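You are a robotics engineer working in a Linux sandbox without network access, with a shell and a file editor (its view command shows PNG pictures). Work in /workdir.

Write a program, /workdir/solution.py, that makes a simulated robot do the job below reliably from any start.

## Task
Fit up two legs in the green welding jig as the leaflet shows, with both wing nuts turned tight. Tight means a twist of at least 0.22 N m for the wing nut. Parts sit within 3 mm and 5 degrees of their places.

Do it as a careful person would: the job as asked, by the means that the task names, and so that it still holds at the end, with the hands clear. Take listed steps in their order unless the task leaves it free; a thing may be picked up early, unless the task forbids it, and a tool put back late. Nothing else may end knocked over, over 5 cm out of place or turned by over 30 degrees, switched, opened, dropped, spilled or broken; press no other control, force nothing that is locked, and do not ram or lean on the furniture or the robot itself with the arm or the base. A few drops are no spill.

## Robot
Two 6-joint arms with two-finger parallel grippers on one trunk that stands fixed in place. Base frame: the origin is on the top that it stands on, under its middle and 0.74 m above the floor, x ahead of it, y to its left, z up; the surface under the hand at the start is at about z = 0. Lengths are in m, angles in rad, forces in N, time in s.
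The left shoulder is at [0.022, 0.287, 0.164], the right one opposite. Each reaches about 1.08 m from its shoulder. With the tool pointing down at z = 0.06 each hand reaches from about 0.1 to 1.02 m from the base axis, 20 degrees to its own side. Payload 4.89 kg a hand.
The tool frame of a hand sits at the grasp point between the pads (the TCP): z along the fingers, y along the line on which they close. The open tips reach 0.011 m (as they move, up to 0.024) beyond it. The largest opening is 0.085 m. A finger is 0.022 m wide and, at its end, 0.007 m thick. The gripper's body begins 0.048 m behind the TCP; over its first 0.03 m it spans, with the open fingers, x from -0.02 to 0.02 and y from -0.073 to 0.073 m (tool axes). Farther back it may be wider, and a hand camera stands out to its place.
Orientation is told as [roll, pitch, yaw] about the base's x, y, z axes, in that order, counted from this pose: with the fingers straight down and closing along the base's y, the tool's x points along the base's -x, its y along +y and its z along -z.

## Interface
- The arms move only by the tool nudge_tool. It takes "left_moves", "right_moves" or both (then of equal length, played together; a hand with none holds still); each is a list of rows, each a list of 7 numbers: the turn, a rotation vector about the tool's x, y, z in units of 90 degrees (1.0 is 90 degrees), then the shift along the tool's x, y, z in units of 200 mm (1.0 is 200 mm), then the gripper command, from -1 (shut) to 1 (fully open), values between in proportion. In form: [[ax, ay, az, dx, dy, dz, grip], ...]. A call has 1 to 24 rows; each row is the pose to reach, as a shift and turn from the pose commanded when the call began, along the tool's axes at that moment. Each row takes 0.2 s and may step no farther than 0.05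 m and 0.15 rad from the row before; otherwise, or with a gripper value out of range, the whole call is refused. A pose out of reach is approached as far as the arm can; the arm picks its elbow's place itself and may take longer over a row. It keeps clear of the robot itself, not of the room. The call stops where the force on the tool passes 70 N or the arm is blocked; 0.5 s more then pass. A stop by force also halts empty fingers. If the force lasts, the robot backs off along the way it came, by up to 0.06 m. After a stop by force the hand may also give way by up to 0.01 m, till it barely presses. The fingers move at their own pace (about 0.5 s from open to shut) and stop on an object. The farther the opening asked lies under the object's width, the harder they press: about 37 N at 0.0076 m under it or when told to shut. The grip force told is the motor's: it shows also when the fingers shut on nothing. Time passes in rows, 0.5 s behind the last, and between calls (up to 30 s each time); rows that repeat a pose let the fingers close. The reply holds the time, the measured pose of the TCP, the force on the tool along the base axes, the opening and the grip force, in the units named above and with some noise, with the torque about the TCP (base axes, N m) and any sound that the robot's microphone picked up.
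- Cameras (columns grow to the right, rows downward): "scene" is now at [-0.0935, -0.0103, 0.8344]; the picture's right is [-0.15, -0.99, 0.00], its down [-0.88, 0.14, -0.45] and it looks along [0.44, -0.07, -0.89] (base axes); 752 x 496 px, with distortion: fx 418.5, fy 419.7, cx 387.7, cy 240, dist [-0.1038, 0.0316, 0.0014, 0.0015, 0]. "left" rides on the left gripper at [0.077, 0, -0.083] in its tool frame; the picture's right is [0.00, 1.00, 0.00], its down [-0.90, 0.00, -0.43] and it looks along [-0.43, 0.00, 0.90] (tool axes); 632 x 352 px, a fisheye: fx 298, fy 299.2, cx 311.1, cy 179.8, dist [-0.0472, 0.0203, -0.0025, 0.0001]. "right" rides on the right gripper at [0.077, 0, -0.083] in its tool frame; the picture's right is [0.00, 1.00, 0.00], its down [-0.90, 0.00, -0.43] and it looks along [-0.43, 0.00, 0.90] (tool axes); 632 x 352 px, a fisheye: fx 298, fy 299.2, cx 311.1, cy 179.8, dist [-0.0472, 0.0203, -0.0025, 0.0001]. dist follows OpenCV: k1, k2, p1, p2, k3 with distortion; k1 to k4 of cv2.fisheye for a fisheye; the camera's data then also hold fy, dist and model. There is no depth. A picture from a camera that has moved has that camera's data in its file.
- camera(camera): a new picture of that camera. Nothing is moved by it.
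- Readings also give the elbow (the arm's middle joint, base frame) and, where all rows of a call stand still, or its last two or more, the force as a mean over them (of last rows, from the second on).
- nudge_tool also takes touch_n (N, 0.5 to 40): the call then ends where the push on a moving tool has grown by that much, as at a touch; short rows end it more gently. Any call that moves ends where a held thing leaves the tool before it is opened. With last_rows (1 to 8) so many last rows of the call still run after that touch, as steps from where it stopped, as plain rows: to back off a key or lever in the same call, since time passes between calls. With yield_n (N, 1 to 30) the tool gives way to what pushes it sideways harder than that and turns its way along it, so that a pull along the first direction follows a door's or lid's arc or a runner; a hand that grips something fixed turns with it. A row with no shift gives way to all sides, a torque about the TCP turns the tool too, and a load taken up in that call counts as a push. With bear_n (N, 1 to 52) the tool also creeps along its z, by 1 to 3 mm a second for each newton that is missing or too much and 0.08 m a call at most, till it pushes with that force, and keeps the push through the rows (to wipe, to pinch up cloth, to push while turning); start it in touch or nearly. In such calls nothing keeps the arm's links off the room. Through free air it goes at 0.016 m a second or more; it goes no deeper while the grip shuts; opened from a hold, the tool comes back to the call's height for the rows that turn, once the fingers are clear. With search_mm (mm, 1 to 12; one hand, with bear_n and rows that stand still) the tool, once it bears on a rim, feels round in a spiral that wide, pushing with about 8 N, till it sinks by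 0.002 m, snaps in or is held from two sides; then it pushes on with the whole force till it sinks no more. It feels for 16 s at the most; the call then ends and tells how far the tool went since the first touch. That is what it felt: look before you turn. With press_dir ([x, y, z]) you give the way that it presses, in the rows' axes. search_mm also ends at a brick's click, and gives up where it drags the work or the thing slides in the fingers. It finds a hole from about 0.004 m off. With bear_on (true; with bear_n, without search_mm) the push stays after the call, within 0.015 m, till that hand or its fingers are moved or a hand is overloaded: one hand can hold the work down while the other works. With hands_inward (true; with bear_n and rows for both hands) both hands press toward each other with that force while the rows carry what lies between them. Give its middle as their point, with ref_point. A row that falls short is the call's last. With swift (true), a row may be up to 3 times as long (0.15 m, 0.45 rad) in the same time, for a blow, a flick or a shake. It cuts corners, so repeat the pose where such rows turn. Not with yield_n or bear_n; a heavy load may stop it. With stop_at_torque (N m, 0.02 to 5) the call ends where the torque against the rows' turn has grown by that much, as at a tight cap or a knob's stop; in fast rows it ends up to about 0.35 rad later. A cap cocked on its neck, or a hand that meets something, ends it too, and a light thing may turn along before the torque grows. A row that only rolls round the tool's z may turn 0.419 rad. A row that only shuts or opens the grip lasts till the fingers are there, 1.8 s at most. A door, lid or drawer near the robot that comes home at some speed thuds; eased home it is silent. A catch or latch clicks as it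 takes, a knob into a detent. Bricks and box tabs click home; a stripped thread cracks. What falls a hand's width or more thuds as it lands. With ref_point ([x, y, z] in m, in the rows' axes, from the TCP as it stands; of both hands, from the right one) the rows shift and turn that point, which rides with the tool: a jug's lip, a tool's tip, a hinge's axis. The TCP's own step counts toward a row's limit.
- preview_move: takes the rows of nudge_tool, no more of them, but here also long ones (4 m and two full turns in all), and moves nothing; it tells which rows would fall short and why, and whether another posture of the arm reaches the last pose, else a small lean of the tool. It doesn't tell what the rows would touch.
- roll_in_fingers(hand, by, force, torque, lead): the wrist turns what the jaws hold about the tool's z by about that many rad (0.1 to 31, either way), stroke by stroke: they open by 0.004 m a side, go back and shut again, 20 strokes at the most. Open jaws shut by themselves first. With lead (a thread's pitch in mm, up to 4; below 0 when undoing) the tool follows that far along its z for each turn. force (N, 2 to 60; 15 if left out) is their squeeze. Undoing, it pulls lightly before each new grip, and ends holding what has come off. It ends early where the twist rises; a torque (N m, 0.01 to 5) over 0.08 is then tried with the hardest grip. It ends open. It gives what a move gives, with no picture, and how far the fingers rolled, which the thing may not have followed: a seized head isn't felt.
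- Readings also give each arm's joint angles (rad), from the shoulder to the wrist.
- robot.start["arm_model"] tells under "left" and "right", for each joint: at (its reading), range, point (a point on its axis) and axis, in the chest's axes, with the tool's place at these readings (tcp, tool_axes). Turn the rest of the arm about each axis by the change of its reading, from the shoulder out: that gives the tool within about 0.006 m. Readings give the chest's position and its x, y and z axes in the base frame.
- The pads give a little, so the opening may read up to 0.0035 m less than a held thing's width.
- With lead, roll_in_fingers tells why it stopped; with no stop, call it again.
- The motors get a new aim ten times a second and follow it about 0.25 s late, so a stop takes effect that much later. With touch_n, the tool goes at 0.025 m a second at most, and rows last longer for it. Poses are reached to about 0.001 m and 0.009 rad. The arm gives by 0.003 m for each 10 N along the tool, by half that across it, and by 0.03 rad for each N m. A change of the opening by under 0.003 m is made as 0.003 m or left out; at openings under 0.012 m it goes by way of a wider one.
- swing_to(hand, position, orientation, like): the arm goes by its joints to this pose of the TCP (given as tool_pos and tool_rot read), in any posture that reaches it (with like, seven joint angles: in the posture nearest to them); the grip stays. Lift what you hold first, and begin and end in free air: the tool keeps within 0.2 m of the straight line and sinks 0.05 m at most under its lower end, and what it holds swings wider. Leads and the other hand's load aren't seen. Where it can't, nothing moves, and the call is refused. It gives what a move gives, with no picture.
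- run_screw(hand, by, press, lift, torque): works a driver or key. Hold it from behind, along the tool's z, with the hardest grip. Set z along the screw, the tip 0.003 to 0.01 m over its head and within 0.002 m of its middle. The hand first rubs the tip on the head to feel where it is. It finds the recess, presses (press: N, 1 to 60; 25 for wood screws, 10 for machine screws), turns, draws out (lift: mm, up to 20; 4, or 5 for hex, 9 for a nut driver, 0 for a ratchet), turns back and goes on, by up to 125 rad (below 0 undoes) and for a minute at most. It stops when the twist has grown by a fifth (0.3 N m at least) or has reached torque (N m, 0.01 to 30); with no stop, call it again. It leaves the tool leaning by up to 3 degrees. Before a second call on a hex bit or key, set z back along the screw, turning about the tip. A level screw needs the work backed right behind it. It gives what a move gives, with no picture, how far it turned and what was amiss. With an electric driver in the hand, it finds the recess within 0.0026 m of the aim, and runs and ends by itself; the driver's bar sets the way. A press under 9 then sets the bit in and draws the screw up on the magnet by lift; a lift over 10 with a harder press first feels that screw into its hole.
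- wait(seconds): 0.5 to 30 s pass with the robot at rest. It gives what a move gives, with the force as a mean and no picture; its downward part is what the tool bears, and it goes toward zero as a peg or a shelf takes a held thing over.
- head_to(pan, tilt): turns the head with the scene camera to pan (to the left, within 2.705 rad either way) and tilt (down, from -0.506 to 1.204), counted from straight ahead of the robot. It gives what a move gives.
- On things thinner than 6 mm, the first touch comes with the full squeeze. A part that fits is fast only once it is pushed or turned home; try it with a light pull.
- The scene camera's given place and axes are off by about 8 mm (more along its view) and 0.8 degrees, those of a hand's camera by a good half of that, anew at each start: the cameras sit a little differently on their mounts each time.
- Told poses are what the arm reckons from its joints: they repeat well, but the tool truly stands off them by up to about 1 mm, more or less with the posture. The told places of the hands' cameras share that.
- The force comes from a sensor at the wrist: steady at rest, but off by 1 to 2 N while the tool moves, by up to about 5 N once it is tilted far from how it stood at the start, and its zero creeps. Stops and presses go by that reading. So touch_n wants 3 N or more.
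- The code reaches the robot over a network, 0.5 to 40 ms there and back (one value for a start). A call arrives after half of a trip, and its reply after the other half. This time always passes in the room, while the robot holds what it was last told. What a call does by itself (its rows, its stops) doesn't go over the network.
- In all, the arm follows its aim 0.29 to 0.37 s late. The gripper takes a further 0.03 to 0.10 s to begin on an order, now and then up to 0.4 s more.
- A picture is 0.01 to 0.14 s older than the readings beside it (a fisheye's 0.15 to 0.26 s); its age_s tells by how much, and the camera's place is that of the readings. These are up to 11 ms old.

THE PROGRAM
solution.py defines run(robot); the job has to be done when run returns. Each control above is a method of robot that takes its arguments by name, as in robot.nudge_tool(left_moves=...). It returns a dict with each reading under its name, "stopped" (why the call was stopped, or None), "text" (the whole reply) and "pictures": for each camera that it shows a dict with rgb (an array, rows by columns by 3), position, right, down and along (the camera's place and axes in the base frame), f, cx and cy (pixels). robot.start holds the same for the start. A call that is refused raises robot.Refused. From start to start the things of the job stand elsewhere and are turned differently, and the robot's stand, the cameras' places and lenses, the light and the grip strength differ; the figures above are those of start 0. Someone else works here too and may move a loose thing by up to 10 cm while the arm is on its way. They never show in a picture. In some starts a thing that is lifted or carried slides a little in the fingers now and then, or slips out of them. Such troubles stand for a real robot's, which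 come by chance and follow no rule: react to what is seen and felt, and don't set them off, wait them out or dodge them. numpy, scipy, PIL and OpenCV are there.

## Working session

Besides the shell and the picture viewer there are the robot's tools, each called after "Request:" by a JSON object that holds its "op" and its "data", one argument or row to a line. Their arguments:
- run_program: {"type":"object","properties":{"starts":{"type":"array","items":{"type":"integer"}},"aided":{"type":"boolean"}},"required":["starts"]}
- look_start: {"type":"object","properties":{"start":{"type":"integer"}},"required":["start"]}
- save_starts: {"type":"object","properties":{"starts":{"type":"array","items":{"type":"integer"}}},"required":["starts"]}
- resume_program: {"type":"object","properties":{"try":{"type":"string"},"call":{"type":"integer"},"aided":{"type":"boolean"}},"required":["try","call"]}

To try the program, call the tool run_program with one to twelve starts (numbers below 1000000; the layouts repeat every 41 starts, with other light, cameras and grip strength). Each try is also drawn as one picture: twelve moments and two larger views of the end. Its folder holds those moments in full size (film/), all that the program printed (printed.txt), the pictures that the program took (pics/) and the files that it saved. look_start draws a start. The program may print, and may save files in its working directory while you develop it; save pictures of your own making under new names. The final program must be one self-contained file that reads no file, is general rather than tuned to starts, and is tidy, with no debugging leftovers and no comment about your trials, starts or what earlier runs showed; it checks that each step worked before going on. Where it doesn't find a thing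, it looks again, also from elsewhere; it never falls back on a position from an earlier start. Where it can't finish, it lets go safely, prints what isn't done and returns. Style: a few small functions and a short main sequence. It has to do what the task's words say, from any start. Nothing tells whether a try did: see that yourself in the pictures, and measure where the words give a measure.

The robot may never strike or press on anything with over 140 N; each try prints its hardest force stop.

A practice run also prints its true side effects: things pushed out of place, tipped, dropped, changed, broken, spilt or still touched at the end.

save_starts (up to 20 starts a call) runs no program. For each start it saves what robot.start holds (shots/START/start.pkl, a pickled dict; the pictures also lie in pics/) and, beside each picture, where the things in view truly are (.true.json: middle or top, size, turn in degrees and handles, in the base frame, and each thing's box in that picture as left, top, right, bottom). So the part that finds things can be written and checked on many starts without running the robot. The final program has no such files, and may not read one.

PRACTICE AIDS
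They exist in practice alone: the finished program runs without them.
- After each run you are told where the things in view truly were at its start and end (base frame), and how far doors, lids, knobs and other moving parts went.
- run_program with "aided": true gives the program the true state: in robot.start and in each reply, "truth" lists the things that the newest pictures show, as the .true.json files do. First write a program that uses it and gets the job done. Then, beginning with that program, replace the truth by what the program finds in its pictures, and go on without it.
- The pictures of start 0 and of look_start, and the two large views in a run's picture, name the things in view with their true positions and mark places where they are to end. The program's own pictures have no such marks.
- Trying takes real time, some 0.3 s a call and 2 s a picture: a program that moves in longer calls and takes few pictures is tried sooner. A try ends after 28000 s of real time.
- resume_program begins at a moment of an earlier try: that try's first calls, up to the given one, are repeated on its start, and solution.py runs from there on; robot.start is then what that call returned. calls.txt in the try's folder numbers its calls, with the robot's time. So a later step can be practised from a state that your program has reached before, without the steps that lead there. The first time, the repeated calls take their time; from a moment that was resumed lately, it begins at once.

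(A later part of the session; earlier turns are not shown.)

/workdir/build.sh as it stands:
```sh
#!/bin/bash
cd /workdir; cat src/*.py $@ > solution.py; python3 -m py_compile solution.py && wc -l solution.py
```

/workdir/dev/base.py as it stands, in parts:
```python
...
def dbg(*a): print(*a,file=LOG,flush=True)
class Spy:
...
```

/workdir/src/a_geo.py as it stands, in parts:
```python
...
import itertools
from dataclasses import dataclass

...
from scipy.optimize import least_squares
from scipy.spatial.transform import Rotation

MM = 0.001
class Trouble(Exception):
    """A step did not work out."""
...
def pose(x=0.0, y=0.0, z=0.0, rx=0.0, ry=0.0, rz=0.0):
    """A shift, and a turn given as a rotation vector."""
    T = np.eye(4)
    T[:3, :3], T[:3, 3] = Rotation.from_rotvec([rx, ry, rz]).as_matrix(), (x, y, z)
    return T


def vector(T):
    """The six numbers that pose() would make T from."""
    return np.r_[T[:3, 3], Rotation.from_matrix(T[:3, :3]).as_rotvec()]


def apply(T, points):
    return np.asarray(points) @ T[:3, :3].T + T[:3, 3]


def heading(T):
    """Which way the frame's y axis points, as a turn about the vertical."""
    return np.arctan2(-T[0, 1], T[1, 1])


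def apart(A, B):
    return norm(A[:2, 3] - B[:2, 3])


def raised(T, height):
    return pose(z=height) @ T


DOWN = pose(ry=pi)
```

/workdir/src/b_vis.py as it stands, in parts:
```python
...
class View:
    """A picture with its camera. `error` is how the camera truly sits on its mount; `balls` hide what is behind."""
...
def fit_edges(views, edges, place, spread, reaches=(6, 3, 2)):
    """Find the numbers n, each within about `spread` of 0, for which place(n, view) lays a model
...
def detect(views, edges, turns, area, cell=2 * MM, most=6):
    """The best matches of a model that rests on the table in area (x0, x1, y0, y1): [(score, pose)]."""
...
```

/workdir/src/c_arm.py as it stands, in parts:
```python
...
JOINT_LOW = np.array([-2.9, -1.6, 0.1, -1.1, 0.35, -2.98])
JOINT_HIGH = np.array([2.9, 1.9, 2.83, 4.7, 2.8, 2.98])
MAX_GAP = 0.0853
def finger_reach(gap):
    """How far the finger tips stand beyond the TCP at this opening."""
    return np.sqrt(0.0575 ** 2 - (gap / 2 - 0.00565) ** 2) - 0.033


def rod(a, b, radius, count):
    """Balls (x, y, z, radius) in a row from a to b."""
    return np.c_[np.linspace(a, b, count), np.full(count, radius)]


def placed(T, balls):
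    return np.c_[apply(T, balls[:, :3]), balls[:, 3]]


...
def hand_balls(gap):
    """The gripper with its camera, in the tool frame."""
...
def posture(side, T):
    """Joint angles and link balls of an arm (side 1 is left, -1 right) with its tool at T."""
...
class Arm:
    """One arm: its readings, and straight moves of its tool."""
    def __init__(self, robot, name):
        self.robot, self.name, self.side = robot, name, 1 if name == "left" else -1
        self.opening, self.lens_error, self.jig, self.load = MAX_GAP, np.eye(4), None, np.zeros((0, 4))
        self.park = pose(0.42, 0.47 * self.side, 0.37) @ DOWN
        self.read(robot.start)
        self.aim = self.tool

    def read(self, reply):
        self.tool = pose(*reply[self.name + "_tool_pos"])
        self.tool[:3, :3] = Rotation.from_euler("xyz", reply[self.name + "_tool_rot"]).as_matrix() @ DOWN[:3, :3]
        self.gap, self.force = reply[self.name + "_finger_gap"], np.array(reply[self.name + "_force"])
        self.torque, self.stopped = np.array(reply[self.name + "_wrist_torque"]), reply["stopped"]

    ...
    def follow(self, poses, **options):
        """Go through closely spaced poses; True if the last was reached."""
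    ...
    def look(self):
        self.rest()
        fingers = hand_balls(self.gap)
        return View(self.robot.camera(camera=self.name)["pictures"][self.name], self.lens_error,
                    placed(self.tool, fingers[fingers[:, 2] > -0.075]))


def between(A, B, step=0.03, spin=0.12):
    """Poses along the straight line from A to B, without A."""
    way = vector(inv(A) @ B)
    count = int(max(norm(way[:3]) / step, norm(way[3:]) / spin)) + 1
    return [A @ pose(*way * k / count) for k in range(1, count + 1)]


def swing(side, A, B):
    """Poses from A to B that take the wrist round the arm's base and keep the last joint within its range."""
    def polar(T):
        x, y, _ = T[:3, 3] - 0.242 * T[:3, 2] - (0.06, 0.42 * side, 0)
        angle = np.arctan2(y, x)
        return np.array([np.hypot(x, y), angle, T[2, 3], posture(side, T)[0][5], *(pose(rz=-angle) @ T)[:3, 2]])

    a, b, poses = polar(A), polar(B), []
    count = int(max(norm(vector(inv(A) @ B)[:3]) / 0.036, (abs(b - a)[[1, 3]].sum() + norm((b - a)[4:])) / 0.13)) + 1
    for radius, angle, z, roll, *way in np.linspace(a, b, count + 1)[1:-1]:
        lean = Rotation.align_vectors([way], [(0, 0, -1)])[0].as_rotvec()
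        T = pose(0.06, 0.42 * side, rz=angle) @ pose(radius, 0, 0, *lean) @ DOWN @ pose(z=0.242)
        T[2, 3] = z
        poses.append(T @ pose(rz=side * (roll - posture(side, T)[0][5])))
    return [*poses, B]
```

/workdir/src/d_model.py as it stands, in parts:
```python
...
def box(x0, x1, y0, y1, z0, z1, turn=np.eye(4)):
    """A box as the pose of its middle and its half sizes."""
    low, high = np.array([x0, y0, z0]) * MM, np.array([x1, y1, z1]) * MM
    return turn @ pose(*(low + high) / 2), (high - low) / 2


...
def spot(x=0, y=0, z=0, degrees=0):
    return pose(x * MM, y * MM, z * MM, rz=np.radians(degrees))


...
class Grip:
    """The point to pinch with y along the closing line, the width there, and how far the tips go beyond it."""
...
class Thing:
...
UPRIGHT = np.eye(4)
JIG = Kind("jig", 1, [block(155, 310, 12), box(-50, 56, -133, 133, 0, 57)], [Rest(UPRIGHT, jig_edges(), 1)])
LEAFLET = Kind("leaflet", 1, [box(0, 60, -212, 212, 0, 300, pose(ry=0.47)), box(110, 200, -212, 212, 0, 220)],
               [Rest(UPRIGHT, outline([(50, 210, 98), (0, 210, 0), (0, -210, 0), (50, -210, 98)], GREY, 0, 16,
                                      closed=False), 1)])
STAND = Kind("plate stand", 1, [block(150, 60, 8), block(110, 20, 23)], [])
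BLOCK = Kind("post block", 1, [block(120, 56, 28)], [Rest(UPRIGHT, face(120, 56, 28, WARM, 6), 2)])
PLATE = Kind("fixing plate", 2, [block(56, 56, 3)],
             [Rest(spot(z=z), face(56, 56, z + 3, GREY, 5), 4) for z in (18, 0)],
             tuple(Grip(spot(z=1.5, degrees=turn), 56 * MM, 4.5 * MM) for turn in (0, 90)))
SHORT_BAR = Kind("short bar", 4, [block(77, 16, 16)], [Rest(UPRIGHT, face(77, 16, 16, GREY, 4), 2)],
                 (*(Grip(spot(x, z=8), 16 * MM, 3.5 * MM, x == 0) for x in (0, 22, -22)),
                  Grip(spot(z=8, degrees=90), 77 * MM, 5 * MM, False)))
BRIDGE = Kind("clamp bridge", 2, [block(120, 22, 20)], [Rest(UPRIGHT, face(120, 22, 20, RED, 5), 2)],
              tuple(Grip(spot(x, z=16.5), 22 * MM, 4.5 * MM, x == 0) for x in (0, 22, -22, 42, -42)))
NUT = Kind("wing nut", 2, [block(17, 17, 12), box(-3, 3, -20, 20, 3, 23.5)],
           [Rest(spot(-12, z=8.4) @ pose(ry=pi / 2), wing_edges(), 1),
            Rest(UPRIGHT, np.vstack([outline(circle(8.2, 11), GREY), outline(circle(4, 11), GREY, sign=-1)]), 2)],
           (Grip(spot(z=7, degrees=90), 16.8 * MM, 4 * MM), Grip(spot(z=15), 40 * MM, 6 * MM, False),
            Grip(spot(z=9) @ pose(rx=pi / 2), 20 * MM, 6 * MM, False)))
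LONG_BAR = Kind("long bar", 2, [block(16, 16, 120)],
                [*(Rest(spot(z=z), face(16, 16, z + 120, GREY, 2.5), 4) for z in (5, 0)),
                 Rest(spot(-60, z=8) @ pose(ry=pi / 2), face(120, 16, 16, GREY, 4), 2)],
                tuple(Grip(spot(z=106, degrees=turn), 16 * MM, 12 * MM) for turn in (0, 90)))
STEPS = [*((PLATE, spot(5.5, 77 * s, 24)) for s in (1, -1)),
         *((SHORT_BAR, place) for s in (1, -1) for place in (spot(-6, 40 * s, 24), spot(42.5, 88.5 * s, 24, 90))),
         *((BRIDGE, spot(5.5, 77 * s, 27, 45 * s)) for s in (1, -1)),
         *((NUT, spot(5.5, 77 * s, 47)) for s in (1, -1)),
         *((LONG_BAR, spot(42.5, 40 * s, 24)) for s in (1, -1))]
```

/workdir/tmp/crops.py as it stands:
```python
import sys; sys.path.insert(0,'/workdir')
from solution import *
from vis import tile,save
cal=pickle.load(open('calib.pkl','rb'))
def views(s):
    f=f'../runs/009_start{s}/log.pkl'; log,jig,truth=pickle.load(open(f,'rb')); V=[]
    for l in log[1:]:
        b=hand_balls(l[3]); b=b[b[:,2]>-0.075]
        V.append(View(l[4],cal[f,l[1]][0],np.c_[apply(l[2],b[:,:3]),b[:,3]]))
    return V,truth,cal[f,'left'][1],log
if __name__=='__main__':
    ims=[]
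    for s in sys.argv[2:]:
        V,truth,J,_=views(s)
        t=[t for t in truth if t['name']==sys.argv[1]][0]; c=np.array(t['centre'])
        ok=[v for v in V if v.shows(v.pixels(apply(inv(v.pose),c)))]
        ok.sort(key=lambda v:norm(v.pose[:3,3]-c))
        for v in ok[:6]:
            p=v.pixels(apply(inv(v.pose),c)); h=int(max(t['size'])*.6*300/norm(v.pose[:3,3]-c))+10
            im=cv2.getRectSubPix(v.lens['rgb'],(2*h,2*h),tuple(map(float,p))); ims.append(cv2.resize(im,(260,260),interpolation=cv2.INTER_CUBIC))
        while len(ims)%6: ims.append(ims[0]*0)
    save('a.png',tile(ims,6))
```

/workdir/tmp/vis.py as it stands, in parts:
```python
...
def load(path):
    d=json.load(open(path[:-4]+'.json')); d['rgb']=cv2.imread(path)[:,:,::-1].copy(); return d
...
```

```bash
cd /workdir && sed -i 's/poses.append(T @ pose(rz=side \* (roll - posture(side, T)\[0\]\[5\])))/poses.append(T @ pose(rz=side * (posture(side, T)[0][5] - roll)))/' src/c_arm.py
cat > src/e_cell.py <<'E'


# ---------------------------------------------------------------- what is where, and ways through it

MAST = np.vstack([rod((0, 0, 0.02), (0.04, 0, 0.07), 0.058, 2), rod((0, 0, 0.12), (-0.03, 0, 0.75), 0.04, 12)])
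OVERVIEWS = [(0.42, 0.3, 0.33, 0), (0.36, 0.3, 0.3, -2.2), (0.3, 0.05, 0.3, -1.57), (0.3, 0, 0.3, 0),
             (0.36, 0.2, 0.3, 1.57), (0.33, 0.15, 0.3, 2.2)]
JIG_VIEWS = [(0, 0.03, 0.18, 1.57), (0, 0, 0.12, 0), (0, -0.03, 0.18, -1.57)]
TABLE = (0, 0.62, -0.62, 0.62)


def ball_gap(a, b):
    return (cdist(a[:, :3], b[:, :3]) - a[:, 3:] - b[:, 3]).min()


class Room:
    """The things on the table as obstacles."""

    def __init__(self, things):
        boxes = [(inv(thing.pose @ T), half) for thing in things for T, half in thing.kind.boxes]
        self.frames, self.halves = map(np.array, zip(*boxes, box(-2000, 2000, -2000, 2000, -200, -100)))

    def gap(self, balls):
        local = balls[:, :3] @ self.frames[:, :3, :3].transpose(0, 2, 1) + self.frames[:, None, :3, 3]
        return (norm(np.maximum(abs(local) - self.halves[:, None], 0), axis=2) - balls[:, 3]).min()


def clearance(arm, T, gap, room, load=np.zeros((0, 4))):
    """The room to spare round an arm with its tool at T, beyond the least that it needs; below 0 it doesn't fit."""
    joints, links = posture(arm.side, T)
    if (joints < JOINT_LOW).any() or (joints > JOINT_HIGH).any():
        return -1
    hand = hand_balls(round(gap, 3))
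    hand = placed(T, np.vstack([hand + np.outer(np.clip(-hand[:, 2] * 0.06, 0.0015, 0.006), (0, 0, 0, 1)), load]))
    moving = np.vstack([hand, links[5:] + (0, 0, 0, 0.012)])
    bulky = moving[moving[:, 3] > 0.015]
    return min(room.gap(moving), (bulky[:, 2] - bulky[:, 3]).min(), ball_gap(moving, arm.fixtures),
               ball_gap(np.vstack([hand, links[-2:]]), links[:13]))


class Cell:
    """The robot and what it knows of the table."""

    def __init__(self, robot):
        self.robot, self.things, self.fitted = robot, [], []
        self.arms = [Arm(robot, "left"), Arm(robot, "right")]
        for arm, other in itertools.permutations(self.arms):
            arm.fixtures = np.vstack([MAST, posture(other.side, other.park)[1], placed(other.park, hand_balls(0))])

    def room(self, *but):
        return Room([thing for thing in self.things + self.fitted if thing not in but])

    def route(self, arm, A, B, *but):
        """Up, over and down from A to B, as low as is clear."""
        room = self.room(*but)
        for height in np.arange(max(A[2, 3], B[2, 3]), 0.5, 0.035):
            over = swing(arm.side, raised(A, height - A[2, 3]), raised(B, height - B[2, 3]))
            if all(clearance(arm, T, arm.opening, room, arm.load) > 0.008 for T in over[:-1]):
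                return [raised(A, height - A[2, 3]), *over, B]
        return None

    def travel(self, arm, goal, *but):
        for other in self.arms:
            if other is not arm and other.away:
                other.away = False
                self.travel(other, other.park)
        way = self.route(arm, arm.aim, goal, *but)
        arm.away = goal is not arm.park
        if not way or not arm.follow([T for A, B in zip([arm.aim, *way], way) for T in between(A, B, 0.045, 0.145)]):
            raise Trouble(f"the {arm.name} arm did not get through")

    def view_from(self, arm, goal):
        self.travel(arm, goal)
        return arm.look()

    def overviews(self, arm):
        arm.opening = 0
        return [self.view_from(arm, pose(x, y * arm.side, z, rz=turn * arm.side) @ DOWN) for x, y, z, turn in OVERVIEWS]

    def calibrate(self, arm, views):
        """Find where the jig is by this arm's reckoning, and how its camera sits."""
        edges = JIG.rests[0].edges
        found = detect(views, edges[::2], np.radians(np.arange(-40, 41, 3)), (0.15, 0.5, -0.25, 0.25), 4 * MM)
        if not found:
            raise Trouble("the jig was not found")
        jig = found[0][1]
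        views += [self.view_from(arm, jig @ pose(x, y * arm.side, z, rz=turn * arm.side) @ DOWN)
                  for x, y, z, turn in JIG_VIEWS]
        n, support = fit_edges(views, edges, lambda n, v: inv(v.told @ pose(*n[:6])) @ jig @ pose(n[6], n[7], rz=n[8]),
                               np.array([0.006] * 3 + [0.015] * 3 + [0.01, 0.01, 0.03]), (16, 8, 4, 2, 2))
        dbg('CAL', arm.name, found[0][0], support, n * 1000)
        if support < 0.7:
            raise Trouble("the jig was not seen clearly")
        arm.lens_error, arm.jig = pose(*n[:6]), jig @ pose(n[6], n[7], rz=n[8])
        for view in views:
            view.pose = view.told @ arm.lens_error

    def survey(self):
        """Look over the whole table with both hands and note where the loose things are."""
        views = []
        for arm in self.arms:
            mine = self.overviews(arm)
            if arm.jig is None:
                self.calibrate(arm, mine)
            views += mine
        self.take_stock(views)

    def take_stock(self, views):
        jig = self.arms[0].jig
        things = [Thing(JIG, None, jig), *(thing for thing in self.things if thing.kind is STAND)]
        for kind, least in ((LEAFLET, 0.4), (BLOCK, 0.55)):
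            things += find(views, kind, 1, least, [])
        for kind in (PLATE, LONG_BAR, BRIDGE, SHORT_BAR, NUT):
            things += find(views, kind, kind.count - sum(thing.kind is kind for thing in self.fitted), 0.7, [jig])
        plates = [thing.pose[:2, 3] for thing in things if thing.rest is PLATE.rests[0]]
        if len(plates) == 2:
            x, y = plates[1] - plates[0]
            things = [thing for thing in things if thing.kind is not STAND]
            things.append(Thing(STAND, None, pose(*sum(plates) / 2, rz=np.arctan2(y, x))))
        self.things = things


def find(views, kind, count, least, taken):
    """Up to `count` things of a kind, in whichever way they lie."""
    matches = [(score, rest, T) for rest in kind.rests if count
               for score, T in detect(views, rest.edges, np.arange(0, 2 * pi / rest.turns, 0.1), TABLE)]
    things = []
    for score, rest, T in sorted(matches, key=lambda match: -match[0]):
        in_jig = any((abs(inv(jig) @ T)[:2, 3] < (0.075, 0.15)).all() for jig in taken)
        if score > least and len(things) < count and not in_jig and all(apart(T, t.pose) > 0.02 for t in things):
            n, _ = fit_edges(views, rest.edges, lambda n, v: inv(v.pose) @ T @ pose(n[0], n[1], rz=n[2]),
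                             np.array([0.003, 0.003, 0.1]))
            things.append(Thing(kind, rest, T @ pose(n[0], n[1], rz=n[2]) @ rest.pose))
            dbg('FOUND', kind.name, kind.rests.index(rest), round(score, 2), vector(things[-1].pose)[:3], round(_, 2))
    return things
E
sed -i 's/^from scipy.spatial.transform import Rotation/from scipy.spatial.distance import cdist\nfrom scipy.spatial.transform import Rotation/' src/a_geo.py
sed -i 's/        self.park = pose(0.42, 0.47 \* self.side, 0.37) @ DOWN/        self.park, self.away, self.fixtures = pose(0.42, 0.47 * self.side, 0.37) @ DOWN, True, None/' src/c_arm.py
cat > dev/e3.py <<'E'
def run(robot):
    robot=Spy(robot)
    cell=Cell(robot)
    log=[]
    old=Arm.look
    def look(a):
        v=old(a); log.append((a.name,a.tool,a.gap,v.lens)); return v
    Arm.look=look
    cell.survey()
    pickle.dump((log,[(a.lens_error,a.jig) for a in cell.arms],[(t.kind.name,t.kind.rests.index(t.rest) if t.rest else None,t.pose) for t in cell.things]),open('log.pkl','wb'))
    print(len(cell.things),robot.last['t'])
E
./build.sh dev/base.py dev/e3.py; cd tmp; cat > t.py <<'E'
from crops import *
import time
d=pickle.load(open('../shots/9/start.pkl','rb'))
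class R: start=d
c=Cell(R)
for a in c.arms:
    a.opening=0
    P=[a.aim,a.park]+[pose(x, y * a.side, z, rz=turn * a.side) @ DOWN for x, y, z, turn in OVERVIEWS]+[pose(.238,.15)@pose(x, y * a.side, z, rz=turn * a.side) @ DOWN for x, y, z, turn in JIG_VIEWS]+[a.park]
    for A,B in zip(P,P[1:]):
        t=time.time(); w=c.route(a,A,B)
        print(a.name,B[:3,3],round(clearance(a,B,0,c.room()),3),w and (len(w),len([T for A,B in zip([A, *w], w) for T in between(A, B, 0.045, 0.145)]),round(w[0][2,3],2)),round(time.time()-t,2))
E
python3 t.py
```

```text
610 solution.py
left [0.42 0.47 0.37] -0.07 None 0.02
left [0.42 0.3  0.33] -0.07 None 0.01
left [0.36 0.3  0.3 ] -0.07 None 0.03
left [0.3  0.05 0.3 ] -0.07 None 0.04
left [0.3 0.  0.3] -0.07 None 0.04
left [0.36 0.2  0.3 ] -0.07 None 0.03
left [0.33 0.15 0.3 ] -0.07 None 0.02
left [0.238 0.18  0.18 ] -0.07 None 0.02
left [0.238 0.15  0.12 ] -0.07 None 0.05
left [0.238 0.12  0.18 ] -0.07 None 0.05
left [0.42 0.47 0.37] -0.07 None 0.02
right [ 0.42 -0.47  0.37] -0.07 None 0.01
right [ 0.42 -0.3   0.33] -0.07 None 0.01
right [ 0.36 -0.3   0.3 ] -0.07 None 0.05
right [ 0.3  -0.05  0.3 ] -0.07 None 0.05
right [0.3 0.  0.3] -0.07 None 0.03
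right [ 0.36 -0.2   0.3 ] -0.07 None 0.03
right [ 0.33 -0.15  0.3 ] -0.07 None 0.02
right [0.238 0.12  0.18 ] -0.07 None 0.02
right [0.238 0.15  0.12 ] -0.07 None 0.04
right [0.238 0.18  0.18 ] -0.07 None 0.04
right [ 0.42 -0.47  0.37] -0.07 None 0.03
```

```bash
cd /workdir && python3 - <<'E'
s=open('src/e_cell.py').read()
s=s.replace('''        self.frames, self.halves = map(np.array, zip(*boxes, box(-2000, 2000, -2000, 2000, -200, -100)))
''','''        self.frames = np.reshape([frame for frame, _ in boxes], (-1, 4, 4))
        self.halves = np.reshape([half for _, half in boxes], (-1, 3))
''').replace("axis=2) - balls[:, 3]).min()","axis=2) - balls[:, 3]).min(initial=1)")
open('src/e_cell.py','w').write(s)
E
./build.sh dev/base.py dev/e3.py; cd tmp; python3 t.py
```

```text
611 solution.py
left [0.42 0.47 0.37] 0.094 (14, 15, np.float64(0.37)) 0.01
left [0.42 0.3  0.33] 0.094 (10, 10, np.float64(0.37)) 0.01
left [0.36 0.3  0.3 ] 0.094 (20, 20, np.float64(0.33)) 0.01
left [0.3  0.05 0.3 ] 0.094 (18, 18, np.float64(0.3)) 0.01
left [0.3 0.  0.3] 0.094 (16, 16, np.float64(0.3)) 0.01
left [0.36 0.2  0.3 ] 0.094 (14, 14, np.float64(0.3)) 0.01
left [0.33 0.15 0.3 ] 0.094 (10, 10, np.float64(0.3)) 0.01
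left [0.238 0.18  0.18 ] 0.094 (8, 10, np.float64(0.3)) 0.0
left [0.238 0.15  0.12 ] 0.094 (14, 15, np.float64(0.18)) 0.01
left [0.238 0.12  0.18 ] 0.094 (14, 15, np.float64(0.18)) 0.01
left [0.42 0.47 0.37] 0.094 (15, 19, np.float64(0.37)) 0.01
right [ 0.42 -0.47  0.37] 0.094 (7, 9, np.float64(0.37)) 0.0
right [ 0.42 -0.3   0.33] 0.094 (10, 10, np.float64(0.37)) 0.01
right [ 0.36 -0.3   0.3 ] 0.094 (20, 20, np.float64(0.33)) 0.01
right [ 0.3  -0.05  0.3 ] 0.094 (18, 18, np.float64(0.3)) 0.01
right [0.3 0.  0.3] 0.094 (16, 16, np.float64(0.3)) 0.01
right [ 0.36 -0.2   0.3 ] 0.094 (14, 14, np.float64(0.3)) 0.01
right [ 0.33 -0.15  0.3 ] 0.094 (10, 10, np.float64(0.3)) 0.01
right [0.238 0.12  0.18 ] 0.077 (10, 12, np.float64(0.3)) 0.01
right [0.238 0.15  0.12 ] 0.054 (14, 15, np.float64(0.18)) 0.01
right [0.238 0.18  0.18 ] 0.056 (14, 15, np.float64(0.18)) 0.01
right [ 0.42 -0.47  0.37] 0.094 (21, 29, np.float64(0.37)) 0.01
```

```bash
cd /workdir && cat > src/f_plan.py <<'E'


# ---------------------------------------------------------------- choosing a grasp

TILTS = np.radians([0, 15, -15, 30, -30, 45, -45, 55, -55, 35, -35])
ELBOW_ROOM = 0.012


@dataclass(eq=False)
class Move:
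    """An arm takes a thing, with the tool at `hold` in the thing's frame, and puts it at `goal`."""
    cost: float
    arm: Arm
    thing: Thing
    grip: Grip
    hold: np.ndarray
    goal: np.ndarray


def opening(grip):
    return min(grip.width + ELBOW_ROOM, MAX_GAP)


def outer_balls(kind, hold):
    """Balls round a held thing, in the tool frame."""
    balls = []
    for T, half in kind.boxes:
        longest = np.eye(3)[half.argmax()] * (half.max() - np.median(half))
        balls.append(placed(inv(hold) @ T, rod(longest, -longest, np.median(half) * 1.2, 6)))
    return np.vstack(balls)


def seated(tips, grip, poses):
    """From the finger tips' frame at the grip's point: the hold that bites deepest and stays off the table."""
    shifts = np.array([0, 2, -2, 4, -4, 6, -6]) * MM
    bites = np.full(len(shifts), grip.bite)
    for x, _, z, height in ((T @ tips)[2] for T in poses):
        bites = np.minimum(bites, (height - 1.2 * MM + shifts * x - 0.011 * abs(x)) / max(-z, 0.1))
    best = np.minimum(bites, 0.011 - abs(shifts)).argmax()
    return tips @ pose(shifts[best], 0, bites[best] - finger_reach(grip.width)), bites[best]


def strain(arm, T, gap, room):
    """What it costs to have the tool there: it grows with lean, reach and tightness; infinite if it doesn't fit."""
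    spare = clearance(arm, T, gap, room)
    if spare < 0 or T[2, 2] > -0.55:
        return np.inf
    return 1 + T[2, 2] + 0.3 * apart(T, pose(0.06, 0.42 * arm.side)) + np.exp(-spare / 0.004)


def moves(cell, thing, goals, in_jig):
    """All ways of taking the thing to one of the goals, the easiest first."""
    around, found = cell.room(thing), []
    there = Room([other for other in cell.things if other is not thing and other.kind is not JIG]) if in_jig else around
    for arm, grip, tilt, flip in itertools.product(cell.arms, thing.kind.grips, TILTS[:1 if in_jig else None], (0, pi)):
        frame = thing.pose @ grip.frame
        if abs(frame[2, 1]) > 0.3 or (in_jig and not grip.places):
            continue
        tips = inv(thing.pose) @ pose(*frame[:3, 3], rz=heading(frame)) @ pose(ry=tilt) @ DOWN @ pose(rz=flip)
        if strain(arm, thing.pose @ seated(tips, grip, [thing.pose])[0], opening(grip), around) == np.inf:
            continue
        for extra, goal in goals:
            hold, bite = seated(tips, grip, [thing.pose, goal])
            start, end = thing.pose @ hold, goal @ hold
            if bite < 1.5 * MM or abs(end[2, 1]) > 0.3 or end[2, 2] > (-0.98 if in_jig else -0.55):
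                continue
            cost = extra + strain(arm, start, opening(grip), around) + strain(arm, end, opening(grip), there)
            if in_jig and thing.kind is NUT and not can_turn(arm, end, there):
                continue
            if cost < np.inf:
                found.append(Move(cost + 0.1 * thing.kind.grips.index(grip), arm, thing, grip, hold, goal))
    return sorted(found, key=lambda move: move.cost + cell.doubt * cell.dice.random())


def can_turn(arm, T, room):
    """Whether the tool has room for a half turn clockwise from T."""
    return (abs(posture(arm.side, T)[0][5] - arm.side * pi) < JOINT_HIGH[5]
            and all(clearance(arm, T @ pose(rz=turn), 0.055, room) > 0.005 for turn in np.arange(7) * pi / 6))


def free_spots(cell, thing, stance):
    """Goals (extra cost, pose) on bare table for a thing that is to rest in this stance."""
    room, spots = cell.room(thing), []
    need = max(half.max() for _, half in thing.kind.boxes) + 0.02
    for x, y in itertools.product(np.arange(0.12, 0.58, 0.02), np.arange(-0.56, 0.57, 0.02)):
        ball = np.array([[x, y, 0.01, need]])
        spare = min(room.gap(ball), *(ball_gap(ball, arm.fixtures) - 0.08 for arm in cell.arms))
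        if spare > 0:
            spots.append((0.3 * apart(pose(x, y), thing.pose) + 0.5 * np.exp(-spare / 0.03), pose(x, y)))
    chosen = []
    for cost, T in sorted(spots, key=lambda item: item[0]):
        if len(chosen) < 8 and all(apart(T, other) > 0.1 for _, other in chosen):
            chosen.append((cost, T))
    return [(cost, T @ pose(rz=turn) @ stance) for cost, T in chosen for turn in np.arange(8) * pi / 4]


def into_jig(cell, thing, place):
    """The moves that take a thing straight to its place."""
    turns = 12 if thing.kind is NUT else thing.kind.rests[0].turns
    goals = [(0, cell.arms[0].jig @ place @ pose(rz=2 * pi * k / turns)) for k in range(turns)]
    return moves(cell, thing, goals, True)


def next_move(cell, things, place):
    """The next move for one of the things, and whether it ends in the jig rather than on the way there."""
    direct = [move for thing in things for move in into_jig(cell, thing, place)[:1]]
    if direct:
        return min(direct, key=lambda move: move.cost), True
    for thing in things:
        for move in moves(cell, thing, free_spots(cell, thing, UPRIGHT), False):
            start, thing.pose = thing.pose, move.goal
            onward, thing.pose = into_jig(cell, thing, place), start
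            if onward:
                return move, False
    for thing in things:
        for move in moves(cell, thing, free_spots(cell, thing, thing.rest.pose), False):
            return move, False
    raise Trouble("no way to take it was found")
E
sed -i 's/        self.robot, self.things, self.fitted = robot, \[\], \[\]/        self.robot, self.things, self.fitted = robot, [], []\n        self.doubt, self.dice = 0.0, np.random.default_rng(0)/' src/e_cell.py
./build.sh dev/base.py dev/e3.py; cd tmp; cat > plan.py <<'E'
from crops import *
import time,json
K={k.name:k for k in(PLATE,SHORT_BAR,BRIDGE,NUT,LONG_BAR,BLOCK,STAND,LEAFLET)}
def world(s,sign):
    d=pickle.load(open(f'../shots/{s}/start.pkl','rb'))
    class R: start=d
    c=Cell(R)
    m=detect([View(d['pictures']['scene'])],JIG.rests[0].edges[::2],np.radians([0]),(.2,.5,-.2,.2),4*MM)[0][1]
    J=pose(round((m[0,3]+.012)/.05)*.05-.012,round(m[1,3]/.05)*.05)
    for a in c.arms: a.jig=J
    c.things=[Thing(JIG,None,J)]
    seen={}
    for cam in ['scene','left','right']:
        for t in json.load(open(f'../shots/{s}/pics/000_{cam}.true.json'))['things']: seen[(t['name'],tuple(t['centre']))]=t
    for t in seen.values():
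        k=K[t['name']]; a=np.radians(t['yaw']); r=k.rests[0] if k.rests else None
        if k in(SHORT_BAR,LEAFLET): a+=pi/2
        if k is NUT: a+=pi/2*sign
        T=pose(*t['centre'][:2],rz=a)
        if k is LEAFLET: T=T@pose(-.095)
        c.things.append(Thing(k,r,T@(r.pose if r else np.eye(4))))
    return c
if __name__=='__main__':
  for s in map(int,sys.argv[1:]):
   for sign in(1,-1):
    c=world(s,sign); o=[]; t0=time.time()
    for kind,place in STEPS:
        th=[t for t in c.things if t.kind is kind]
        if not th: o.append('-'); continue
        txt=''
        for k in range(4):
            try: m,done=next_move(c,th,place)
            except Trouble: txt+='FAIL'+str([t.pose[:2,3].round(2) for t in th]); break
            if not done or m.cost>1: txt+=f"<{m.arm.name[0]}g{kind.grips.index(m.grip)} {np.degrees(np.arccos(-(m.thing.pose@m.hold)[2,2])):.0f} c{m.cost:.1f}>"
            else: txt+=m.arm.name[0]
            m.thing.pose=m.goal; th=[m.thing]
            if done: c.things.remove(m.thing); c.fitted.append(m.thing); break
        o.append(txt)
    if sign==1 or 'FAIL' in ''.join(o[8:10]): print(s,sign,*o,round(time.time()-t0))
E
(python3 plan.py $(seq 0 20) > p1.txt &  python3 plan.py $(seq 21 40) > p2.txt; wait); cat p1.txt p2.txt
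```

```text
730 solution.py
0 1 l l l l <lg0 15 c0.3>l <lg0 15 c0.3>l r <rg0 15 c0.3>r <rg1 0 c0.5><rg1 0 c0.3><rg1 0 c0.3><rg1 0 c0.3> <rg1 0 c0.3><rg1 0 c0.3><rg1 0 c0.3><rg1 0 c0.3> r r 20
1 1 l l l <lg3 0 c0.6>l <lg0 30 c0.6>l - r r <rg1 55 c0.9>r <rg2 15 c0.5><rg1 55 c0.9>r r r 4
2 1 l l l l <lg0 15 c0.3>l <lg1 15 c0.4>l r <lg4 15 c1.2>l <rg1 55 c1.0>r <rg1 nan c0.3><rg1 0 c0.3><rg1 0 c0.3><rg1 0 c0.3> r r 16
3 1 l r l l l <lg1 35 c0.7>l r <rg1 35 c0.7>r <lg1 35 c1.2>l <rg1 0 c0.4><rg1 0 c0.3><rg1 0 c0.3><rg1 0 c0.3> r r 11
4 1 l l l l <lg0 15 c0.3>l <lg0 15 c0.3>l r r <rg1 55 c0.9>r - r r 5
5 1 l r l l r <rg0 0 c1.0> r <rg3 45 c1.1>r <rg1 15 c0.5><rg1 0 c0.3><rg1 0 c0.3><rg1 0 c0.3> <rg1 0 c0.3><rg1 0 c0.3><rg1 0 c0.3><rg1 0 c0.3> r r 15
6 1 l l l l <lg0 15 c0.4>l <lg1 15 c0.4>l l r <rg1 35 c1.0>r <lg1 0 c0.5><lg1 0 c0.3><lg1 0 c0.3><lg1 0 c0.3> r r 10
7 1 l l l <lg1 15 c0.4>l <lg3 30 c0.8>l <lg0 15 c0.3>l l r <rg1 0 c0.4><rg1 0 c0.3><rg1 0 c0.3><rg1 0 c0.3> <rg1 0 c0.3><rg1 0 c0.3><rg1 35 c1.0>r r r 16
8 1 l l l l l l l <rg0 15 c0.4>r <rg1 55 c1.0>r <rg1 35 c1.0>r r r 4
9 1 l r l l r r r r <rg1 35 c1.1>r - r r 1
10 1 l l l l l <lg3 30 c0.8>l r <rg0 30 c0.6>r <rg1 55 c1.0>r <rg1 15 c0.5><rg1 0 c0.3><rg1 0 c0.3><rg1 0 c0.3> r r 9
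11 1 l l l l <lg3 30 c0.8>l <lg0 15 c0.3>l r r <rg1 0 c0.4><rg1 55 c1.0>r <rg1 0 c0.3><rg1 0 c0.3><rg1 0 c0.3><rg1 0 c0.3> r r 15
12 1 l l l <lg0 30 c0.6>l <lg0 30 c0.8>l <lg0 15 c0.5>l l l <rg1 45 c1.2>r FAIL[array([0.24, 0.01])] l r 4
13 1 l l l l <lg3 30 c0.8>l <lg0 15 c0.4>l r r <rg1 35 c1.0>r <rg2 30 c1.0><rg1 0 c0.3><rg1 0 c0.3><rg1 0 c0.3> r r 12
14 1 l r l l r <lg0 15 c0.3>l r r <rg1 35 c0.9>r <rg1 55 c1.1>r r r 4
15 1 l l l l l r l <rg1 15 c0.4>r <rg1 35 c1.1>r <rg1 0 c0.4><rg1 0 c0.3><rg1 0 c0.3><rg1 0 c0.3> r r 14
16 1 l l l <lg0 15 c0.3>l <lg0 35 c0.6>l <lg1 15 c0.5>l r <rg0 15 c0.4>r <rg1 55 c1.0>r <rg1 30 c0.6><rg1 55 c1.0>r r r 9
17 1 l l l l <lg0 15 c0.4>l <lg0 15 c0.3>l r r <rg1 55 c0.9>r <rg1 30 c0.6><rg1 55 c0.9>r r r 7
18 1 l l l l <lg0 15 c0.3>l <lg0 15 c0.4>l l r <rg1 15 c0.4><rg1 0 c0.3><rg1 0 c0.3><rg1 0 c0.3> <rg1 0 c0.3><rg1 0 c0.3><rg1 0 c0.3><rg1 0 c0.3> r r 26
19 1 l l l l <lg0 15 c0.3>l <lg0 15 c0.3>l r r <rg1 35 c1.0>r <rg1 35 c1.0>r r r 6
20 1 l l l l l <lg0 15 c0.3>l l r <rg2 15 c0.6><rg1 55 c0.9>r <rg1 0 c0.4><lg1 35 c1.3>r r r 7
21 1 l l l l l <lg1 15 c0.5>l <rg1 15 c0.6>r - <rg1 55 c1.0>r <rg1 0 c0.4><rg1 0 c0.3><rg1 0 c0.3><rg1 0 c0.3> r r 13
22 1 l r l l r <lg0 15 c0.3>l r r <rg1 55 c1.0>r <rg1 0 c0.5><rg1 0 c0.3><rg1 0 c0.3><rg1 0 c0.3> r r 9
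23 1 l l l l l <lg0 30 c0.6>l r r <rg1 35 c1.5>r <rg1 55 c0.9>r r r 2
24 1 l l l l <lg1 15 c0.4>l <lg0 15 c0.3>l r <rg2 15 c0.5>r <rg1 nan c0.3><rg1 0 c0.3><rg1 0 c0.3><rg1 0 c0.3> <rg1 0 c0.3><rg1 0 c0.3><rg1 0 c0.3><rg1 0 c0.3> r r 25
25 1 l l l l l <lg0 15 c0.3>l r <rg0 15 c0.3>r <rg1 55 c1.0>r FAIL[array([ 0.22, -0.17])] r r 6
26 1 l l l l l <lg0 15 c0.3>l r r <rg1 55 c0.9>r <rg1 15 c0.8><rg1 0 c0.3><rg1 0 c0.3><rg1 0 c0.3> r r 14
27 1 l r l l l <lg1 15 c0.6>l r <rg2 35 c0.9>r <rg1 15 c0.4><rg1 0 c0.3><rg1 0 c0.3><rg1 0 c0.3> <rg1 0 c0.3><rg1 0 c0.3><rg1 0 c0.3><rg1 0 c0.3> r r 15
28 1 l l l l <lg3 30 c0.8>l <lg0 15 c0.4>l r <rg0 15 c0.4>r <rg1 35 c1.0>r <rg1 0 c0.4><rg1 0 c0.3><rg1 0 c0.3><rg1 0 c0.3> r r 13
29 1 l l l l l <lg1 15 c0.4>l r r <rg1 45 c1.3>r <rg1 15 c0.4><rg1 55 c0.9>r r r 4
30 1 l l l l l <lg3 30 c0.8>l r r <rg1 45 c1.3>r <rg1 55 c1.0>r r r 2
31 1 l l l l <lg1 15 c0.4>l <lg1 15 c0.4>l r r <rg1 0 c0.5><rg1 0 c0.3><rg1 0 c0.3><rg1 0 c0.3> <rg1 0 c0.3><rg1 0 c0.3><rg1 0 c0.3><rg1 0 c0.3> r r 27
32 1 l r l l r <lg1 15 c0.5>l r r <rg1 55 c1.0>r <rg1 15 c0.4><rg1 55 c0.9>r r r 5
33 1 l l l l l <lg0 15 c0.3>l r <rg0 35 c0.6>r <rg1 55 c0.9>r <rg1 0 c0.4><rg1 0 c0.3><rg1 0 c0.3><rg1 0 c0.3> r r 15
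34 1 l r l l l <lg0 15 c0.4>l r <rg0 15 c0.3>r <rg1 35 c1.0>r <rg1 0 c0.4><rg1 0 c0.3><rg1 0 c0.3><lg1 35 c2.9> r r 14
35 1 l l l l l <lg0 15 c0.3>l r r <rg1 0 c0.5><lg1 35 c1.5>l <rg2 nan c1.1><rg1 55 c0.9>r r r 6
35 -1 l l l l l <lg0 15 c0.3>l r r <rg1 0 c0.5><lg1 35 c1.5>l FAIL[array([ 0.35, -0.22])] r r 6
36 1 l l l l l <lg0 15 c0.3>l r r <rg1 0 c0.3><rg1 0 c0.3><rg1 0 c0.3><rg1 0 c0.3> <rg1 0 c0.3><rg1 0 c0.3><rg1 0 c0.3><rg1 0 c0.3> r r 20
36 -1 l l l l l <lg0 15 c0.3>l r r <rg1 35 c1.0>r FAIL[array([ 0.35, -0.21])] r r 3
37 1 l l l <lg0 15 c0.3>l <lg1 15 c0.4>l <lg3 15 c0.7>l r <rg1 15 c0.5>r <rg1 45 c0.9><rg1 55 c0.9>r <rg1 0 c0.4><rg1 0 c0.3><rg1 0 c0.3><rg1 0 c0.3> r r 15
38 1 l l l l <lg3 0 c0.6>l l l <rg2 35 c0.8>r <rg1 0 c0.3><rg1 0 c0.3><rg1 0 c0.3><rg1 0 c0.3> <rg1 0 c0.3><rg1 0 c0.3><rg1 35 c1.0>r r r 17
39 1 l l l l <lg0 30 c0.5>l <lg1 15 c0.5>l l <rg1 15 c0.5>r <rg1 35 c1.0>r <rg1 0 c0.4><rg1 0 c0.3><rg1 0 c0.3><rg1 0 c0.3> r r 14
40 1 l l l l l <lg0 15 c0.3>l r r <rg1 0 c0.3><rg1 0 c0.3><rg1 0 c0.3><rg1 0 c0.3> <rg1 0 c0.3><rg1 0 c0.3><rg1 0 c0.3><rg1 0 c0.3> r r 21/workdir/tmp/plan.py:34: RuntimeWarning: invalid value encountered in arccos
  if not done or m.cost>1: txt+=f"<{m.arm.name[0]}g{kind.grips.index(m.grip)} {np.degrees(np.arccos(-(m.thing.pose@m.hold)[2,2])):.0f} c{m.cost:.1f}>"
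/workdir/tmp/plan.py:34: RuntimeWarning: invalid value encountered in arccos
  if not done or m.cost>1: txt+=f"<{m.arm.name[0]}g{kind.grips.index(m.grip)} {np.degrees(np.arccos(-(m.thing.pose@m.hold)[2,2])):.0f} c{m.cost:.1f}>"
```

```bash
cd /workdir/tmp; cat > t.py <<'E'
from plan import *
for s in range(41):
    c=world(s,1); J=c.arms[0].jig
    for t in c.things:
        if t.kind is NUT:
            r=Room([o for o in c.things if o.kind in(JIG,BLOCK,LEAFLET)])
            pts=apply(t.pose,np.array([(0,0,0),(0,8,0),(0,-8,0),(0,20,15),(0,-20,15),(0,16,23),(0,-16,23)])*MM)
            g=r.gap(np.c_[pts,np.zeros(7)])
            if g<.022: 
                T=t.pose@inv(t.rest.pose)
                print(s,round(g*1000,1),(apply(inv(J),T[:3,3])[:2]*1000).round(),round(np.degrees(heading(T))),round(Room([o for o in c.things if o.kind is BLOCK]).gap(np.c_[pts,np.zeros(7)])*1000))
E
python3 t.py
```

```text
0 0.1 [  51. -169.] 101 55
12 1.2 [ -90. -141.] -1 73
25 7.7 [-103. -127.] -32 101
26 12.9 [-106.  -16.] -19 289
31 0.0 [  73. -167.] -71 29
35 2.7 [   4. -177.] 26 55
36 0.7 [  21. -174.] 126 59
```

```bash
cd /workdir && python3 - <<'E'
s=open('src/d_model.py').read()
s=s.replace("Grip(spot(z=9) @ pose(rx=pi / 2), 20 * MM, 6 * MM, False)","Grip(spot(-6.9, z=5.6) @ pose(rx=pi / 2), 11.2 * MM, 1.6 * MM, False)")
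open('src/d_model.py','w').write(s)
s=open('src/f_plan.py').read()
a=s.index('def into_jig')
s=s[:a]+'''def ways(cell, thing, place, stances):
    """Moves that start the thing on its way into the jig, with a stop on the table in each of the stances."""
    if not stances:
        turns = 12 if thing.kind is NUT else thing.kind.rests[0].turns
        yield from moves(cell, thing, [(0, cell.arms[0].jig @ place @ pose(rz=2 * pi * k / turns))
                                       for k in range(turns)], True)
        return
    start, tried = thing.pose, []
    for move in moves(cell, thing, free_spots(cell, thing, stances[0]), False):
        if not any(move.goal is goal for goal in tried):
            tried.append(move.goal)
            thing.pose = move.goal
            onward = next(ways(cell, thing, place, stances[1:]), None)
            thing.pose = start
            if onward:
                yield replace(move, cost=move.cost + onward.cost)


def next_move(cell, things, place):
    """The easiest next move for one of the things, and whether it ends in the jig."""
    found = []
    for stops in range(3):
        found += [(move.cost, move, stops == 0) for thing in things
                  for move in itertools.islice(ways(cell, thing, place, [thing.rest.pose, UPRIGHT][2 - stops:]), 4)]
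        if found and min(cost for cost, _, _ in found) < 1.2 + 0.6 * stops:
            break
    if not found:
        raise Trouble("no way to take it was found")
    return min(found, key=lambda item: item[0] + cell.doubt * cell.dice.random())[1:]
'''
open('src/f_plan.py','w').write(s)
s=open('src/a_geo.py').read()
s=s.replace('import dataclass','import dataclass, replace')
open('src/a_geo.py','w').write(s)
E
./build.sh dev/base.py dev/e3.py; cd tmp; sed -i "s/np.arccos(-(m.thing.pose@m.hold)\[2,2\])/np.arccos(min(1,-(m.thing.pose@m.hold)[2,2]))/; s/if sign==1 or 'FAIL' in ''.join(o\[8:10\]): print(s,sign,\*o,/print(s,sign,*o[8:10],/; s/        th=\[t for t in c.things if t.kind is kind\]/        th=[t for t in c.things if t.kind is kind]\n        if kind in(PLATE,SHORT_BAR,BRIDGE): c.things=[t for t in c.things if t.kind is not kind]; th=[]/" plan.py; (python3 plan.py $(seq 0 20) > p1.txt &  python3 plan.py $(seq 21 40) > p2.txt; wait); cat p1.txt p2.txt | sed 's/rg//g; s/ c/,/g' | paste - -
```

```text
737 solution.py
0 1 <1 0,1.6><1 55,1.2>r FAIL[array([ 0.39, -0.23])] 4	0 -1 <1 55,1.3>r <1 15,2.2><1 55,1.2>r 4
1 1 <1 55,1.2>r <2 0,1.6><1 55,1.2>r 4	1 -1 <1 45,1.4>r <1 30,1.7><1 55,1.1>r 4
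2 1 <1 55,1.3>r <1 0,1.5><1 55,1.2>r 7	2 -1 <1 45,1.6>r <1 0,1.5><1 55,1.2>r 8
3 1 <lg1 35,1.4>l <1 0,1.6><1 55,1.1>r 6	3 -1 <1 0,1.6><1 55,1.2>r <1 0,1.7><1 55,1.1>r 13
4 1 <1 55,1.2>r - 1	4 -1 <2 15,1.6><1 55,1.2>r - 4
5 1 <2 15,1.7><1 55,1.2>r <1 15,1.6><1 55,1.1>r 8	5 -1 <1 45,1.4>r <1 15,1.6><1 55,1.1>r 3
6 1 <1 35,1.3>r <lg1 0,1.7><lg1 55,1.2>l 6	6 -1 <1 55,1.2>r <lg2 0,1.8><lg1 55,1.2>l 6
7 1 <1 0,1.6><1 55,1.2>r <2 30,1.8><1 55,1.1>r 10	7 -1 <1 55,1.2>r <1 0,1.6><1 55,1.1>r 5
8 1 <1 55,1.2>r <1 35,1.2>r 3	8 -1 <1 35,1.3>r <1 0,1.5><1 55,1.2>r 8
9 1 <1 35,1.3>r - 1	9 -1 <1 55,1.7>r - 1
10 1 <1 55,1.3>r <1 15,1.7><1 55,1.1>r 5	10 -1 <1 15,1.7><1 55,1.2>r <1 15,1.7><1 55,1.1>r 11
11 1 <1 0,1.5><1 55,1.2>r <1 0,1.8><1 55,1.3>r 14	11 -1 <1 55,1.4>r <1 0,1.5><1 55,1.2>r 6
12 1 <1 45,1.5>r <2 0,2.4><1 55,1.2>r 5	12 -1 <1 0,1.6><1 55,1.3>r <1 15,2.1><1 55,1.2>r 13
13 1 <1 35,1.3>r <2 30,2.1><1 55,1.2>r 5	13 -1 <1 15,1.6><1 55,1.2>r <2 30,2.0><1 55,1.2>r 10
14 1 <1 35,1.2>r <1 55,1.3>r 2	14 -1 <1 30,1.7><1 55,1.2>r <1 0,1.7><1 55,1.3>r 11
15 1 <1 35,1.4>r <1 0,1.5><1 55,1.2>r 6	15 -1 <1 0,1.6><1 55,1.2>r <1 15,1.7><1 55,1.1>r 13
16 1 <1 55,1.2>r <1 30,1.8><1 55,1.2>r 4	16 -1 <1 15,1.7><1 55,1.2>r <1 30,1.8><1 35,1.2>r 7
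17 1 <1 55,1.2>r <1 30,1.8><1 35,1.2>r 6	17 -1 <1 55,1.2>r <1 15,1.5><1 55,1.1>r 7
18 1 <1 15,1.5><1 55,1.2>r <2 30,1.8><1 55,1.1>r 12	18 -1 <1 55,1.2>r <1 55,1.3>r 2
19 1 <1 35,1.2>r <1 35,1.3>r 3	19 -1 <1 0,1.5><1 35,1.2>r <1 0,1.5><1 35,1.1>r 14
20 1 <1 0,1.8><1 35,1.4>r <2 15,1.8><1 55,1.2>r 11	20 -1 <1 55,1.4>r <1 55,1.3>r 3
21 1 <1 55,1.3>r <1 0,1.5><1 35,1.1>r 5	21 -1 <1 0,1.6><1 35,1.2>r <2 15,1.6><1 35,1.1>r 15
22 1 <1 55,1.2>r <1 0,1.6><1 55,1.1>r 6	22 -1 <1 0,1.6><1 55,1.2>r <2 0,1.7><1 55,1.2>r 12
23 1 <1 55,1.2>r <1 35,1.7>r 2	23 -1 <1 55,1.2>r <1 0,1.5><1 55,1.1>r 6
24 1 <1 0,1.5><1 55,1.2>r <1 15,1.6><1 55,1.1>r 13	24 -1 <1 55,1.2>r <1 0,1.5><1 55,1.1>r 7
25 1 <1 55,1.3>r <2 0,1.7><1 55,1.1>r 3	25 -1 <1 35,1.3>r <1 45,1.6>r 2
26 1 <1 55,1.2>r <2 0,1.8><1 55,1.2>r 9	26 -1 <1 35,1.3>r <lg1 35,1.4>l 2
27 1 <1 0,1.5><1 55,1.2>r <1 15,1.5><1 55,1.1>r 12	27 -1 <1 55,1.1>r <1 55,1.1>r 2
28 1 <1 35,1.2>r <1 0,1.5><1 55,1.1>r 6	28 -1 <lg1 35,1.5>l <1 0,1.5><1 55,1.2>r 5
29 1 <1 45,1.6>r <1 15,1.5><1 55,1.1>r 4	29 -1 <1 15,1.5><1 55,1.2>r <2 0,1.7><1 55,1.2>r 11
30 1 <1 55,1.3>r <1 45,1.5>r 2	30 -1 <1 35,1.3>r <1 0,1.6><1 55,1.1>r 5
31 1 <1 0,1.7><1 55,1.3>r <1 15,1.7><1 55,1.2>r 14	31 -1 <1 35,1.4>r <1 15,1.8><1 55,1.2>r 6
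32 1 <1 55,1.2>r <1 15,1.6><1 55,1.1>r 4	32 -1 <1 0,1.6><1 55,1.2>r <1 15,1.6><1 55,1.1>r 9
33 1 <1 55,1.2>r <1 0,1.6><1 55,1.2>r 6	33 -1 <1 35,1.3>r <1 30,1.7><1 55,1.1>r 6
34 1 <1 35,1.3>r <1 0,1.6><1 55,1.2>r 7	34 -1 <1 55,1.2>r <1 0,1.6><1 55,1.2>r 8
35 1 <1 0,1.8><1 55,1.3>r <2 0,1.8><1 55,1.1>r 9	35 -1 <1 0,1.8><1 55,1.3>r <2 15,2.0><1 55,1.1>r 9
36 1 <1 0,1.5><1 55,1.2>r <2 15,1.9><1 35,1.1>r 12	36 -1 <1 35,1.2>r <2 15,2.5><1 35,1.1>r 5
37 1 <1 0,1.6><1 35,1.2>r <1 45,2.1><1 55,1.1>r 9	37 -1 <1 55,1.2>r <1 0,1.6><1 35,1.1>r 5
38 1 <1 0,1.6><1 35,1.2>r <1 0,1.7><1 55,1.2>r 14	38 -1 <1 0,1.6><1 35,1.2>r <1 0,1.7><1 55,1.2>r 13
39 1 <1 35,1.3>r <1 0,1.6><1 55,1.2>r 5	39 -1 <1 35,1.3>r <1 55,1.3>r 3
40 1 <1 0,1.5><1 55,1.2>r <1 15,1.6><1 55,1.1>r 14	40 -1 <1 45,1.4>r <1 15,1.6><1 55,1.1>r 6
```

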